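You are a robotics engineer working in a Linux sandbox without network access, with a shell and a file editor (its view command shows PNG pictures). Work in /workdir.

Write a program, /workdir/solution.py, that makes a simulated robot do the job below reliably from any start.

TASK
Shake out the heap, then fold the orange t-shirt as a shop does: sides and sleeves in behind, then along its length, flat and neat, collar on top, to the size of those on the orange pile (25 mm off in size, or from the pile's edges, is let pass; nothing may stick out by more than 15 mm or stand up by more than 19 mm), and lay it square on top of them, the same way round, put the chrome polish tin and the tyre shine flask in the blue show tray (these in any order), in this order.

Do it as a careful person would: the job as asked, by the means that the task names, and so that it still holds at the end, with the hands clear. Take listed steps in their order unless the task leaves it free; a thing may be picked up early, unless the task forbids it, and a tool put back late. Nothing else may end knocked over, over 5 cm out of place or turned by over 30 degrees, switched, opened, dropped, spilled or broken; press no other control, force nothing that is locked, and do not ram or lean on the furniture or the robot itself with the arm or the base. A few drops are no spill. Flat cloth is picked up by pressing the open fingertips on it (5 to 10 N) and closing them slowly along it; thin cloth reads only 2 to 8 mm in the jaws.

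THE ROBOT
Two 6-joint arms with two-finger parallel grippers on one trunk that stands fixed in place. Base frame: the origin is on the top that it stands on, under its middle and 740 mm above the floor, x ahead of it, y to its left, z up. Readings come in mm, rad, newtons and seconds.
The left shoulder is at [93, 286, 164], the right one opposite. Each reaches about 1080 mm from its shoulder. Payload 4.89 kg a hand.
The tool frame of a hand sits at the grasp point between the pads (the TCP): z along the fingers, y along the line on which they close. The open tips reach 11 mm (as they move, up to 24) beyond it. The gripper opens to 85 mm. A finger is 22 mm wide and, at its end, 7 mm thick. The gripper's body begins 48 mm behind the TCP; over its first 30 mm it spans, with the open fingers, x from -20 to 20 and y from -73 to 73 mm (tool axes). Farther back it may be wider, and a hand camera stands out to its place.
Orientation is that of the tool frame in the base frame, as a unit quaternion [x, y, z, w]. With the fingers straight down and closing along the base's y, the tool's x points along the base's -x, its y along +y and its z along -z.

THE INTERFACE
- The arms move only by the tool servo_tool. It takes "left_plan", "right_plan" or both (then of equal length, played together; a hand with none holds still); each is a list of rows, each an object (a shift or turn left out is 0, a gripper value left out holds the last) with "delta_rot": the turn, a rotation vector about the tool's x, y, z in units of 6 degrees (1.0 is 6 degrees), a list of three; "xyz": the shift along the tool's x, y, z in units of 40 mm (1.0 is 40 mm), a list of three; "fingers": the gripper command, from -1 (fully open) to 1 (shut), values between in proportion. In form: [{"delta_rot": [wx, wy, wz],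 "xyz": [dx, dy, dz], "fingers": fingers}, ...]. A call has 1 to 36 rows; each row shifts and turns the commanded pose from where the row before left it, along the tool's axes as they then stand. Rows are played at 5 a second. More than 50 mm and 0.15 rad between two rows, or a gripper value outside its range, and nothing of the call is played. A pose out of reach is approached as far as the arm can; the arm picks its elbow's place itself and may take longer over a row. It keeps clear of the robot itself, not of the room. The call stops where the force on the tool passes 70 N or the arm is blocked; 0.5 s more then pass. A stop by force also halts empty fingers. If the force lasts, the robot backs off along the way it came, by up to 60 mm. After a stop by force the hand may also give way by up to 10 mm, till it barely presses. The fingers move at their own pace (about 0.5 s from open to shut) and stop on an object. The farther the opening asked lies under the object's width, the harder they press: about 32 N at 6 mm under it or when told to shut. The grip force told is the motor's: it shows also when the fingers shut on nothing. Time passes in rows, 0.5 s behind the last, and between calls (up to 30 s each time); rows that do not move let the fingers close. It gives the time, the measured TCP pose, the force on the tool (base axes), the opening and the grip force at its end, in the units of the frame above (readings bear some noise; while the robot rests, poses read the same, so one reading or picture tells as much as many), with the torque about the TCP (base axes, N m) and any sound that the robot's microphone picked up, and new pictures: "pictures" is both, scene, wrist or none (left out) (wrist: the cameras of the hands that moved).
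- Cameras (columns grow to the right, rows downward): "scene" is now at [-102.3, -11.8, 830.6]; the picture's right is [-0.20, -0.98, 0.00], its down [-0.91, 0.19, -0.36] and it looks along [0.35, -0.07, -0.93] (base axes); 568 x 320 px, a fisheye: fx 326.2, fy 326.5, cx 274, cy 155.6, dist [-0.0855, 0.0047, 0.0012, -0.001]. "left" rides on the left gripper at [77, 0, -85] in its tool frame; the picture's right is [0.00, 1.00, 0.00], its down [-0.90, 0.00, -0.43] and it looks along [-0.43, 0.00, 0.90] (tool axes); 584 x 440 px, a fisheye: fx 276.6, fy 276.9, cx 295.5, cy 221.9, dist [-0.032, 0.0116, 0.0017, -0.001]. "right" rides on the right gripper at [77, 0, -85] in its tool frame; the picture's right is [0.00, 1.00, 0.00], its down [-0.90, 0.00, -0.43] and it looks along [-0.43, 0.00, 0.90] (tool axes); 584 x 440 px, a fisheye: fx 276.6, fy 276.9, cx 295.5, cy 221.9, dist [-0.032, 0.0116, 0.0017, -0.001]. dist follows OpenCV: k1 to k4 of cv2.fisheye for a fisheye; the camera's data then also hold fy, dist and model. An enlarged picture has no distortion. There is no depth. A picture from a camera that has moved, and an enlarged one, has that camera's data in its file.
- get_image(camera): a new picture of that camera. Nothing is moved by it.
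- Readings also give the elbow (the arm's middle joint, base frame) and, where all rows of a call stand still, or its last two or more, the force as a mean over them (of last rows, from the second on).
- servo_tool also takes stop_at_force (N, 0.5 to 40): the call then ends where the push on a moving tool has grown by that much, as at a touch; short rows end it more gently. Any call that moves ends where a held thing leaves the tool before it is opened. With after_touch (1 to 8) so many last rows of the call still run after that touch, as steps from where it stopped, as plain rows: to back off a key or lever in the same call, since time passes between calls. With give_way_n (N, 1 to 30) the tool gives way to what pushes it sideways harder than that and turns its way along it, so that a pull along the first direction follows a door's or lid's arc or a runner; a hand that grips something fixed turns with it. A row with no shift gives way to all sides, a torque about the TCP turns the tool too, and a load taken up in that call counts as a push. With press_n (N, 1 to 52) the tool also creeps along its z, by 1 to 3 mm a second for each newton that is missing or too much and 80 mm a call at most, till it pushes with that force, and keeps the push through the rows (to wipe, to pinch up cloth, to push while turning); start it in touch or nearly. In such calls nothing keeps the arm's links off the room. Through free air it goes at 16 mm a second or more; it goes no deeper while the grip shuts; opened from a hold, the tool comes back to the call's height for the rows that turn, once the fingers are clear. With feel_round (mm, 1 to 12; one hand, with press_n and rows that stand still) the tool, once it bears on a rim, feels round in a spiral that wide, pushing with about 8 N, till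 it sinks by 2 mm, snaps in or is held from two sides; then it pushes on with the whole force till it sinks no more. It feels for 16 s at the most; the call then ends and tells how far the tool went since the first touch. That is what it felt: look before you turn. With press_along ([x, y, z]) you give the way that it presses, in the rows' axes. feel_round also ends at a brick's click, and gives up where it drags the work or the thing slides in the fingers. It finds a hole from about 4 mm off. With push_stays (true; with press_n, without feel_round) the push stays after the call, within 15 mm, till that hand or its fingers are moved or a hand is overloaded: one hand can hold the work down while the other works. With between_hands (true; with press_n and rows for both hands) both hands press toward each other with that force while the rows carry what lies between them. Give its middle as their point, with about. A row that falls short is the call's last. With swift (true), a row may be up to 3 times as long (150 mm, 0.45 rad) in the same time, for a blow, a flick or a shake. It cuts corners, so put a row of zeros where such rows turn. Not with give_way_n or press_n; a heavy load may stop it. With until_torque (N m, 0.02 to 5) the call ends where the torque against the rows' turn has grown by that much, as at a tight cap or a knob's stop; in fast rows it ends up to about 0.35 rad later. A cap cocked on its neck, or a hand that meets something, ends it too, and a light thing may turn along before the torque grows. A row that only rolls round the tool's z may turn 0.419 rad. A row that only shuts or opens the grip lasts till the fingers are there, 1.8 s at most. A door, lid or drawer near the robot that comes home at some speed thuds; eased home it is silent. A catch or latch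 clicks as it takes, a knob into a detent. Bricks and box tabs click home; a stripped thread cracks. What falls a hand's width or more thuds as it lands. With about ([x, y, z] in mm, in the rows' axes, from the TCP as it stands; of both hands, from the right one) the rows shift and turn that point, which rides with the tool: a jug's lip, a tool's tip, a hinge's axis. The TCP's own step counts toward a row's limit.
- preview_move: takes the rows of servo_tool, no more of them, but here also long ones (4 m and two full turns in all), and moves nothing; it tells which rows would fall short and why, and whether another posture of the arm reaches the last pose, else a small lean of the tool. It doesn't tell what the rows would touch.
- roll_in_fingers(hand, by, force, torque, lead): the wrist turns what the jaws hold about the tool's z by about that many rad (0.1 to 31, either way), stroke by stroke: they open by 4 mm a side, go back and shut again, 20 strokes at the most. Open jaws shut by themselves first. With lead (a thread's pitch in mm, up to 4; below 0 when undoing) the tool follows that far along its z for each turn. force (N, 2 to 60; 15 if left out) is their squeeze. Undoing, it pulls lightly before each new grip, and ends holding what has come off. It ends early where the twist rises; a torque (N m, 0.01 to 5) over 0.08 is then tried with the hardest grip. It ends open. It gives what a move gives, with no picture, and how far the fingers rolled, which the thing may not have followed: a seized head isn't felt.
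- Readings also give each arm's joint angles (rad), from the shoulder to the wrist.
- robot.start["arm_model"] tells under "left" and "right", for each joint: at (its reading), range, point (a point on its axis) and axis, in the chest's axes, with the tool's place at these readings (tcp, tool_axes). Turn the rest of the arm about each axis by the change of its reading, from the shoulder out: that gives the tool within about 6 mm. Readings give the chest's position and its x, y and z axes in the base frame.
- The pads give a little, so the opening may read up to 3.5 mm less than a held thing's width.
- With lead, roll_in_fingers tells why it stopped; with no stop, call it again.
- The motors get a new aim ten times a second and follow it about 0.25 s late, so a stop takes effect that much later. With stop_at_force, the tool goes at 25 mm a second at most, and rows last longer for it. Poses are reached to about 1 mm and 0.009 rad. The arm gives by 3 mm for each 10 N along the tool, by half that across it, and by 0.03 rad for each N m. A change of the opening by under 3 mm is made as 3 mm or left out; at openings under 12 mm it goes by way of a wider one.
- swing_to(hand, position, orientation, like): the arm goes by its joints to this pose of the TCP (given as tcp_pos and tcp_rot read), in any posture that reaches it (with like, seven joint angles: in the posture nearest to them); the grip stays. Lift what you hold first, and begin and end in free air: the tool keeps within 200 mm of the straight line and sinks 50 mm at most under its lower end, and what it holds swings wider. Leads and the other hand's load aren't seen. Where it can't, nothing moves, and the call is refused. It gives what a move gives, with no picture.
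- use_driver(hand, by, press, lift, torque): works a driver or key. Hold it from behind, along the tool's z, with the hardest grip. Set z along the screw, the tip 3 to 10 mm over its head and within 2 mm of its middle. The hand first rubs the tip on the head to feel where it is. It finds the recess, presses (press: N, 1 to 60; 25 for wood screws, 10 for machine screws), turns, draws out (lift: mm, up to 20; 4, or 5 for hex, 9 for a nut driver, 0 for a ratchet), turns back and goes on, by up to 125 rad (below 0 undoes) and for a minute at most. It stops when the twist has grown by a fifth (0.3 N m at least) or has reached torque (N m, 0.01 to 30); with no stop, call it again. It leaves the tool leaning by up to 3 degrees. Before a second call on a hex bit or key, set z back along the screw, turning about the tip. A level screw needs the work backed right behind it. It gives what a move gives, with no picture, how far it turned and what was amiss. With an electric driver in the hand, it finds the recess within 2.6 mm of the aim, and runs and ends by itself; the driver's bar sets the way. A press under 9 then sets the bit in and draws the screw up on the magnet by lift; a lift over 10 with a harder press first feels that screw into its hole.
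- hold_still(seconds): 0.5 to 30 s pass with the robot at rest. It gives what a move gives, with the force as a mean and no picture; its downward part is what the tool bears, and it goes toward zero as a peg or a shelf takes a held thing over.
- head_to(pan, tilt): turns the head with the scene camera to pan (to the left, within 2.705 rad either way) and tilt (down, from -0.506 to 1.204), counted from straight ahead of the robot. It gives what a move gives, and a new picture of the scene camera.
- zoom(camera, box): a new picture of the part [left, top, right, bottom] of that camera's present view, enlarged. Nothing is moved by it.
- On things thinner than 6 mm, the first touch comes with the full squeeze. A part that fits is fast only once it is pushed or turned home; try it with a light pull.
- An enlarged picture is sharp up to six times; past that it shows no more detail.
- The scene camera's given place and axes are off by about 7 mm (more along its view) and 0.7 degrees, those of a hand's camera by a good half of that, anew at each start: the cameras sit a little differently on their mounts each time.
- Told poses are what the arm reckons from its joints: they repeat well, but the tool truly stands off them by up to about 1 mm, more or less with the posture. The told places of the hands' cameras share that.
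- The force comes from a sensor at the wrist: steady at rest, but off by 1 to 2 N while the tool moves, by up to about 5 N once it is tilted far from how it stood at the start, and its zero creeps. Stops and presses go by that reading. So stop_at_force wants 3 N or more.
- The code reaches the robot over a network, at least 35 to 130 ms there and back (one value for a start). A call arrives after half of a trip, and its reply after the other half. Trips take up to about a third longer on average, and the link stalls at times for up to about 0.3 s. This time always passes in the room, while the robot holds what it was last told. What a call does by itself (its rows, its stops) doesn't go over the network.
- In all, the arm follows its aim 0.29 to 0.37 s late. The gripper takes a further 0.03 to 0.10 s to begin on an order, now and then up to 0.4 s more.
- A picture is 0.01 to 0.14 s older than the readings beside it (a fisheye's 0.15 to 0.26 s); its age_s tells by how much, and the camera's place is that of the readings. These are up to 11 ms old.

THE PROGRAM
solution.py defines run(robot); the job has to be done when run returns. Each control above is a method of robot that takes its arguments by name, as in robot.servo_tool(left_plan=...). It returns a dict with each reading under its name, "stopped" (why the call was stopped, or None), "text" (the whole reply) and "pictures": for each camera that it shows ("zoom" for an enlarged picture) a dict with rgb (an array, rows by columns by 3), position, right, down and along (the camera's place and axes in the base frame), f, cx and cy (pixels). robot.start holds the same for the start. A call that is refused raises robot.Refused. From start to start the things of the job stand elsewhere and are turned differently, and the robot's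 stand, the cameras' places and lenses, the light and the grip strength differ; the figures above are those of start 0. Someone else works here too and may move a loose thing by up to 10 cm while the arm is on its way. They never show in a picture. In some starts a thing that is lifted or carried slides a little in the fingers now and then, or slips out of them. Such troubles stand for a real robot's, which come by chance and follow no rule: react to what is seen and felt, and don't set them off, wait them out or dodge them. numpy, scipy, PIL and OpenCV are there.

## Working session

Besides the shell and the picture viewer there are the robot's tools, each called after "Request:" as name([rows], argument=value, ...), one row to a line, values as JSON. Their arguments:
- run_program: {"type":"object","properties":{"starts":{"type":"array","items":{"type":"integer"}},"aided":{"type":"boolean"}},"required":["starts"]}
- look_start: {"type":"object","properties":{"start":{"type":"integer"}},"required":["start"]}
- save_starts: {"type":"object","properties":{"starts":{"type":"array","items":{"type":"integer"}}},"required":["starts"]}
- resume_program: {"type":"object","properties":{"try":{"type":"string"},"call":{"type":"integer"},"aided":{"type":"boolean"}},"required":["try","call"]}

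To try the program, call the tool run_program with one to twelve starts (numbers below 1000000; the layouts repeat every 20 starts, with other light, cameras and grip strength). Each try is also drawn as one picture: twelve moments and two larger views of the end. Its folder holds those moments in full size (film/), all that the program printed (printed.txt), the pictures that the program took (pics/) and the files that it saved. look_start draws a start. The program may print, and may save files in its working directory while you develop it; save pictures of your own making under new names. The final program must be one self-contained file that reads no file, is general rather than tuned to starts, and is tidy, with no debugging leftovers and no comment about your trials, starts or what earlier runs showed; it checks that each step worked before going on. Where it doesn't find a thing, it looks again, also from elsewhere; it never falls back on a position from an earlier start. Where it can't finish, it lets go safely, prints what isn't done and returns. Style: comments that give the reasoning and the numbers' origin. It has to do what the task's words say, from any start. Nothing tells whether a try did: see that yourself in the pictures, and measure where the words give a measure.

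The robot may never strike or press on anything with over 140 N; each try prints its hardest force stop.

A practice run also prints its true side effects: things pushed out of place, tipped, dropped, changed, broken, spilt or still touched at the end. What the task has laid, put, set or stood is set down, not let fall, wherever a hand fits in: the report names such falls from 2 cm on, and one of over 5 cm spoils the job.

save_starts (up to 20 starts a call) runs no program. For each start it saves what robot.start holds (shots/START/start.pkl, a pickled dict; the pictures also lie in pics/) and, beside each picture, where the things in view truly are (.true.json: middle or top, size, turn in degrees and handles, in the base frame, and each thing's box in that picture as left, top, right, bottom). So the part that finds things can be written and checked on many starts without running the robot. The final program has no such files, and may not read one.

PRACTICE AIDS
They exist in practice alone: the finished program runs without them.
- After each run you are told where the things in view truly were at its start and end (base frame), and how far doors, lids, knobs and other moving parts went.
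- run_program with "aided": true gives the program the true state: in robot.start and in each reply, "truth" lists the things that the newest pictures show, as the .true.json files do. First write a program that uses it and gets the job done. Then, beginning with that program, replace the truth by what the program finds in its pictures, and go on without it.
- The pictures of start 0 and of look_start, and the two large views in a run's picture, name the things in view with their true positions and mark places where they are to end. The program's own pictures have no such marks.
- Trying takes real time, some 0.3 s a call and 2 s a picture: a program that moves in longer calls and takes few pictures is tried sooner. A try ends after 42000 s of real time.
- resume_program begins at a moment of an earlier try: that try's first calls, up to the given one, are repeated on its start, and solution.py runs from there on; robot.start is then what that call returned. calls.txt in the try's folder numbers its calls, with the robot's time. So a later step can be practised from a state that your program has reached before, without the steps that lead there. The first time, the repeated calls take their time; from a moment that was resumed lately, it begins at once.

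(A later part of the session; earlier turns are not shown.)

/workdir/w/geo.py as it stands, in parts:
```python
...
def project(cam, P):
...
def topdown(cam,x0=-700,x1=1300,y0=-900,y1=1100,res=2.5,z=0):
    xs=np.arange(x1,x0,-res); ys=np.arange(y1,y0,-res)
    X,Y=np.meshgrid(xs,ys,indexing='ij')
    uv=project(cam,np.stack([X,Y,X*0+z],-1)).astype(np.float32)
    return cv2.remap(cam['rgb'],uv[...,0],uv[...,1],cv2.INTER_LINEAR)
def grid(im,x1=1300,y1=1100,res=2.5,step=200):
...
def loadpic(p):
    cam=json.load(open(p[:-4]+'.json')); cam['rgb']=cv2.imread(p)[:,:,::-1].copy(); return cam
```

Request:
run_program(starts=[1], aided=true)

```text
start 1: the program ran to its end; ended at 21 s after 7 calls; force stops 0; side effects: meet tee is still touched; picture: runs/003_start1/film.png
truly, at the start (base frame, mm): orange t-shirt middle [590.0, 262.0, 44.0], its own corners (two of the hem, then the upper outer ends) [[518.0, 323.0, 4.0], [611.0, 268.0, 2.0], [444.0, 230.0, 12.0], [583.0, 353.0, 1.0]], the middle of its top edge [645.0, 162.0, 5.0], 12% lying open; chrome polish tin middle [396.0, -99.0, 28.0], turned -179.0 degrees; meet tray top [226.0, 59.0, 4.0], turned 45.0 degrees; tyre shine flask middle [397.0, -189.0, 62.0], turned -179.0 degrees; polish board middle [396.0, -144.0, 5.0], turned -179.0 degrees; folded orange t-shirt middle [649.0, 654.0, 29.0], turned 59.0 degrees
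truly, at the end (base frame, mm): orange t-shirt middle [592.0, 269.0, 434.0], its own corners (two of the hem, then the upper outer ends) [[491.0, 264.0, 385.0], [561.0, 255.0, 450.0], [576.0, 270.0, 259.0], [545.0, 326.0, 228.0]], the middle of its top edge [659.0, 290.0, 253.0], 9% lying open; chrome polish tin middle [396.0, -99.0, 28.0], turned -179.0 degrees; meet tray top [226.0, 59.0, 4.0], turned 45.0 degrees; tyre shine flask middle [397.0, -189.0, 62.0], turned -179.0 degrees; polish board middle [396.0, -144.0, 5.0], turned -179.0 degrees
ft_gripper_force: 20.3
left_joint angles: [0.049, 0.555, 0.0, 0.019, 0.572, 1.571, 0.047]
left_elbow: [283.1, 402.2, 525.1]
left hand out of reach, approached as far as the arm can: row 14 (row 14: joint 3 at its end (1 is at the shoulder); short by 42.0 mm and 0.0 rad)
right_tcp_pos: [541.6, -146.4, 346.6]
right_tcp_rot: [0.0, 1.0, 0.0, 0.0]
right_contact_force: [-0.4, 0.1, 0.2]
right_moment: [-0.02, -0.07, 0.0]
right_grip_width: 85.3
right_gripper_force: 0.0
right_joint angles: [0.272, 0.108, 0.0, 1.457, 1.566, 1.571, 0.272]
right_elbow: [102.0, -401.1, 586.9]
left joints allow a turn about the tool's z of: [2.967, -2.967]
chest position: [0.0, -0.0, 164.1]
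chest axes: [[1.0, 0.0, 0.0], [0.0, 1.0, 0.0], [0.0, 0.0, 1.0]]
head pan, tilt: [0.353, 0.85]
[{'name': 'orange t-shirt', 'centre': [590.0, 267.0, 434.0], 'corners': [[489.0, 336.0, 354.0], [474.0, 234.0, 536.0], [678.0, 219.0, 245.0], [654.0, 346.0, 262.0]], 'top_z': 631.0, 'own_corners': [[488.0, 265.0, 386.0], [559.0, 255.0, 450.0], [571.0, 268.0, 259.0], [540.0, 324.0, 228.0]], 'lies_open': 0.09, 'neck': [653.0, 281.0, 252.0]}, {'name': 'chrome polish tin', 'centre': [396.0, -99.0, 28.0], 'size': [52.0, 52.0, 36.0], 'yaw': -179.0, 'tilt': 0, 'foot_top_z': [10.0, 46.0]}, {'name': 'meet tray', 'top': [226.0, 59.0, 4.0], 'size': [124.0, 164.0], 'yaw': 45.0}, {'name': 'tyre shine flask', 'centre': [397.0, -189.0, 62.0], 'size': [44.0, 30.0, 103.0], 'yaw': -179.0, 'tilt': 0, 'foot_top_z': [10.0, 113.0]}, {'name': 'polish board', 'centre': [396.0, -144.0, 5.0], 'size': [100.0, 170.0, 10.0], 'yaw': -179.0, 'tilt': 0, 'foot_top_z': [0.0, 10.0]}]
hold_still wall 81.7 sim 19.5 None
time_s: 19.5
left_tcp_pos: [589.6, 260.2, 612.7]
left_tcp_rot: [0.001, 1.0, 0.0, 0.001]
left_contact_force: [0.1, 0.6, -1.1]
left_mean force: [0.26, 0.46, -1.34]
left_moment: [-0.1, 0.01, -0.02]
left_grip_width: 12.7
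left_gripper_force: 20.7
left_joint angles: [0.049, 0.555, 0.0, 0.019, 0.574, 1.571, 0.047]
left_elbow: [283.1, 402.2, 525.1]
right_tcp_pos: [541.6, -146.4, 346.6]
right_tcp_rot: [0.0, 1.0, 0.0, 0.0]
right_contact_force: [-0.2, -0.1, -0.5]
right_mean force: [-0.24, -0.02, 0.0]
right_moment: [0.01, -0.04, 0.0]
right_grip_width: 85.3
right_gripper_force: 0.1
right_joint angles: [0.272, 0.108, 0.0, 1.457, 1.566, 1.571, 0.272]
right_elbow: [102.0, -401.1, 586.9]
chest position: [0.0, -0.0, 164.1]
chest axes: [[1.0, 0.0, 0.0], [0.0, 1.0, 0.0], [0.0, 0.0, 1.0]]
head pan, tilt: [0.353, 0.85]
head_to wall 24.4 sim 20.9 None
```

```bash
cd /workdir; grep -E "wall|grip_width|tcp_pos" runs/003_start1/printed.txt | grep -v right_; ls runs/003_start1 runs/003_start1/*/; cat runs/003_start1/calls.txt | cut -c1-200
```

```text
head_to wall 2.2 sim 1.1 None
servo_tool wall 1.4 sim 2.7 None
servo_tool wall 125.8 sim 8.7 stopped in row 7 (left hand): the force on the tool changed by as much as was asked; the commanded pose now lies on the row's line, as far along as the tool got
left_tcp_pos: [590.6, 261.1, 56.2]
left_grip_width: 85.3
servo_tool wall 142.8 sim 12.2 None
left_tcp_pos: [590.3, 261.3, 57.7]
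left_grip_width: 13.5
servo_tool wall 86.6 sim 15.9 None
left_tcp_pos: [589.1, 260.1, 612.7]
left_grip_width: 12.7
hold_still wall 81.7 sim 19.5 None
left_tcp_pos: [589.6, 260.2, 612.7]
left_grip_width: 12.7
head_to wall 24.4 sim 20.9 None
runs/003_start1:
calls.txt
film
film.png
pics
printed.txt
solution.py

runs/003_start1/film/:
00_0s.png
01_0s.png
02_1s.png
03_1s.png
04_9s.png
05_9s.png
06_16s.png
07_16s.png
08_21s.png
09_21s.png
10_21s.png
11_21s.png

runs/003_start1/pics/:
000_left.json
000_left.png
000_right.json
000_right.png
000_scene.json
000_scene.png
001_scene.json
001_scene.png
003_left.json
003_left.png
003_scene.json
003_scene.png
004_left.json
004_left.png
005_left.json
005_left.png
005_scene.json
005_scene.png
007_scene.json
007_scene.png
1 1.1 s head_to
2 2.7 s servo_tool
3 8.7 s servo_tool
4 12.2 s servo_tool
5 15.9 s servo_tool
6 19.5 s hold_still
7 20.9 s head_to
```

View /workdir/runs/003_start1/film.png

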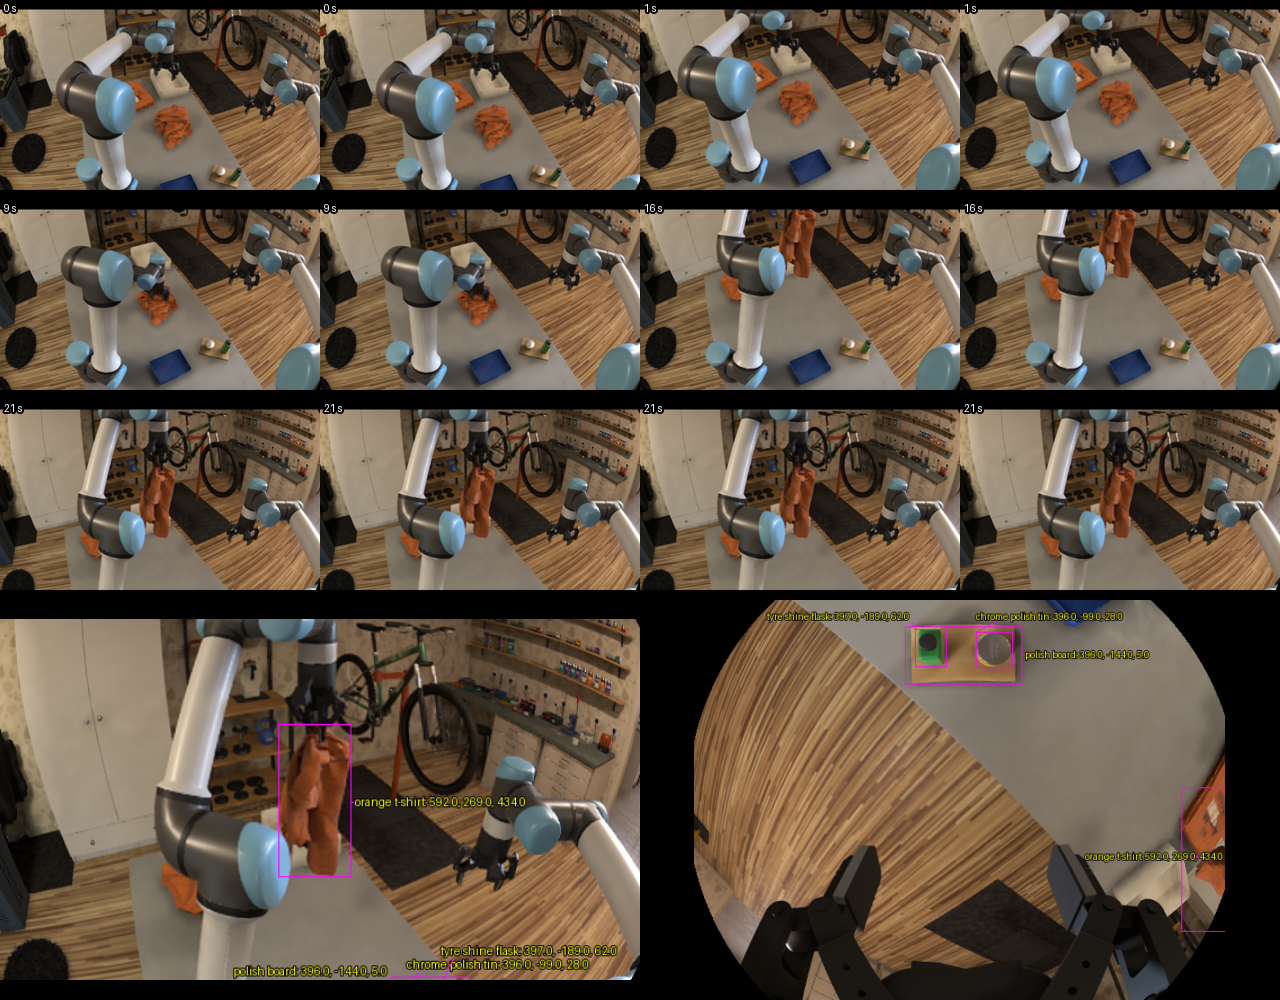

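```bash
cd /workdir
cat > w/lib0.py <<'EOF'
import time, pickle
import numpy as np
import cv2
from scipy.spatial.transform import Rotation as Rot

S2=np.sqrt(0.5)
def uv(u,v,z=0.0): return np.array([(u-v)*S2,(u+v)*S2,z])
def touv(p): return np.array([(p[0]+p[1])*S2,(p[1]-p[0])*S2,p[2]])
def unit(v):
    v=np.asarray(v,float); return v/np.linalg.norm(v)
def frame(z,y):
    z=unit(z); y=unit(np.asarray(y,float)-z*np.dot(y,z))
    return Rot.from_matrix(np.column_stack([np.cross(y,z),y,z]))
DOWN=Rot.from_quat([0,1,0,0])
def down(yaw=0.0,tilt=0.0,toward=None):
    R=Rot.from_rotvec([0,0,yaw])*DOWN
    if tilt:
        t=yaw if toward is None else toward
        R=Rot.from_rotvec(tilt*np.array([np.sin(t),-np.cos(t),0]))*R
    return R
def tip(w):
    return 24.3-(57-np.sqrt(57**2-(w/2-5.5)**2))
def rotm(a,t):
    K=np.array([[0,-a[2],a[1]],[a[2],0,-a[0]],[-a[1],a[0],0]])
    return np.eye(3)+np.sin(t)*K+(1-np.cos(t))*K@K
class Arm:
    J=[0,1,3,4,5,6]
    def __init__(s,m,chest):
        s.at=np.array(m['at'])[s.J]; s.rng=np.array(m['range'])[s.J]
        s.pt=np.array(m['point'])[s.J]+chest; s.ax=np.array([unit(m['axis'][j]) for j in s.J])
        s.tcp=np.array(m['tcp'])+chest; s.R=np.array(m['tool_axes']).T
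    def fk(s,q):
        R=np.eye(3); t=np.zeros(3); pts=[]; axs=[]
        for p,a,d in zip(s.pt,s.ax,q-s.at):
            pts.append(R@p+t); axs.append(R@a)
            M=rotm(a,d); t=R@(p-M@p)+t; R=R@M
        return R@s.tcp+t,R@s.R,np.array(pts),np.array(axs)
    def ik(s,p,R,q):
        q=np.array(q,float); M=R.as_matrix()
        for _ in range(40):
            t,A,pts,axs=s.fk(q)
            e=np.r_[p-t,300*Rot.from_matrix(M@A.T).as_rotvec()]
            if np.linalg.norm(e)<0.5: return q
            J=np.vstack([np.cross(axs,t-pts).T,300*axs.T])
            d=np.linalg.solve(J.T@J+100*np.eye(6),J.T@e)
            q=np.clip(q+d*min(1,0.5/np.abs(d).max()),s.rng[:,0]+0.03,s.rng[:,1]-0.03)
        return None

class Bot:
    def __init__(s, robot):
        s.r=robot; s.last=robot.start; s.n=0
        s.grip={h:1-2*min(85,robot.start[h+'_grip_width'])/85 if robot.start[h+'_gripper_force']<5 else 1 for h in('left','right')}
        s.log=[]; s.t0=time.time()
    def pos(s,h): return np.array(s.last[h+'_tcp_pos'],float)
    def rot(s,h): return Rot.from_quat(s.last[h+'_tcp_rot'])
    def q(s,h): return np.array(s.last[h+'_joint angles'])[Arm.J]
    def truth(s,name='orange t-shirt'):
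        return s.T.get(name)
    T={}
    def call(s,name,note='',**k):
        t=time.time()
        o=getattr(s.r,name)(**k); s.n+=1
        if 'left_tcp_pos' in o: s.last=o
        for th in reversed(o.get('truth') or []): s.T[th['name']]=th
        L=s.last
        print('%3d %-10s %-14s wall %5.1f t=%s L%s w%.1f F%s R%s w%.1f F%s %s'%(s.n,name,note,time.time()-t,o.get('time_s'),np.round(L['left_tcp_pos']).astype(int),L['left_grip_width'],L['left_contact_force'],np.round(L['right_tcp_pos']).astype(int),L['right_grip_width'],L['right_contact_force'],(o.get('stopped') or '')[:70]),flush=True)
        for l in o.get('text','').split('\n'):
            if 'reach' in l or 'sound' in l or 'short' in l or 'heard' in l: print('      !',l[:220])
        for th in o.get('truth') or []:
            if th['name']=='orange t-shirt': print('      T',th['own_corners'],th['neck'],th['lies_open'],th['top_z'])
        s.log.append((s.n,name,note,{k:v for k,v in o.items() if k!='pictures'}))
        pickle.dump(s.log,open('log.pkl','wb'))
        return o
    def play(s,paths,note='',**k):
        """paths: hand -> list of (pos, rot, fingers or None), one a row."""
        n=max(len(p) for p in paths.values()); plans={}
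        for h,path in paths.items():
            p0,R0=s.pos(h),s.rot(h); rows=[]
            for p,R,g in list(path)+[path[-1]]*(n-len(path)):
                row={'xyz':[float(x) for x in R0.inv().apply(p-p0)/40],'delta_rot':[float(x) for x in (R0.inv()*R).as_rotvec()/np.radians(6)]}
                if g is not None: row['fingers']=float(g); s.grip[h]=g
                rows.append(row); p0,R0=p,R
            plans[h+'_plan']=rows
        for i in range(0,n,36):
            kk=dict(k)
            if i+36<n: kk.pop('pictures',None)
            o=s.call('servo_tool',note,**{a:r[i:i+36] for a,r in plans.items()},**kk)
            if o['stopped']: break
        return o
    def move(s,goals,note='',step=48,turn=None,**k):
        """goals: hand -> list of waypoints (pos, rot[, fingers]); legs are played together."""
        turn=turn or (0.42 if step>50 else 0.145)
        if step>50: k['swift']=True
        goals={h:(g if isinstance(g,list) else [g]) for h,g in goals.items()}
        m=max(len(g) for g in goals.values())
        cur={h:(s.pos(h),s.rot(h)) for h in goals}; paths={h:[] for h in goals}
        for i in range(m):
            leg={h:g[min(i,len(g)-1)] for h,g in goals.items()}
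            n=1
            for h,g in leg.items():
                n=max(n,int(np.ceil(np.linalg.norm(np.array(g[0])-cur[h][0])/step)),int(np.ceil((cur[h][1].inv()*g[1]).magnitude()/turn)))
            for h,g in leg.items():
                p0,R0=cur[h]; w=(R0.inv()*g[1]).as_rotvec(); d=np.array(g[0],float)-p0
                for j in range(1,n+1):
                    paths[h].append((p0+d*j/n,R0*Rot.from_rotvec(w*j/n),g[2] if len(g)>2 else None))
                cur[h]=(p0+d,g[1])
        return s.play(paths,note,**k)
def gw(w): return 1-2*w/85
EOF
cat > w/e1.py <<'EOF'
def run(robot):
    import os
    print('begin',time.time(),os.cpu_count())
    b=Bot(robot)
    b.move({'left':(np.array([430,330,620.]),down(np.pi/4)),'right':(np.array([330,-130,500.]),down(0))},'survey',step=120,pictures='wrist')
    b.move({'left':(np.array([560,560,450.]),down(np.pi/4))},'pile',step=120,pictures='wrist')
    b.call('zoom',camera='left',box=[146,40,446,266])
    b.move({'left':[(np.array([400,750,450.]),down(np.pi/4)),(np.array([50,900,450.]),down(np.pi/2))]},'aside',step=120)
    b.call('head_to',pan=0.45,tilt=0.85)
    b.call('zoom',camera='scene',box=[142,70,426,230])
    print('end',time.time())
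EOF
cat w/lib0.py w/e1.py > solution.py
```

```text
(no output)
```

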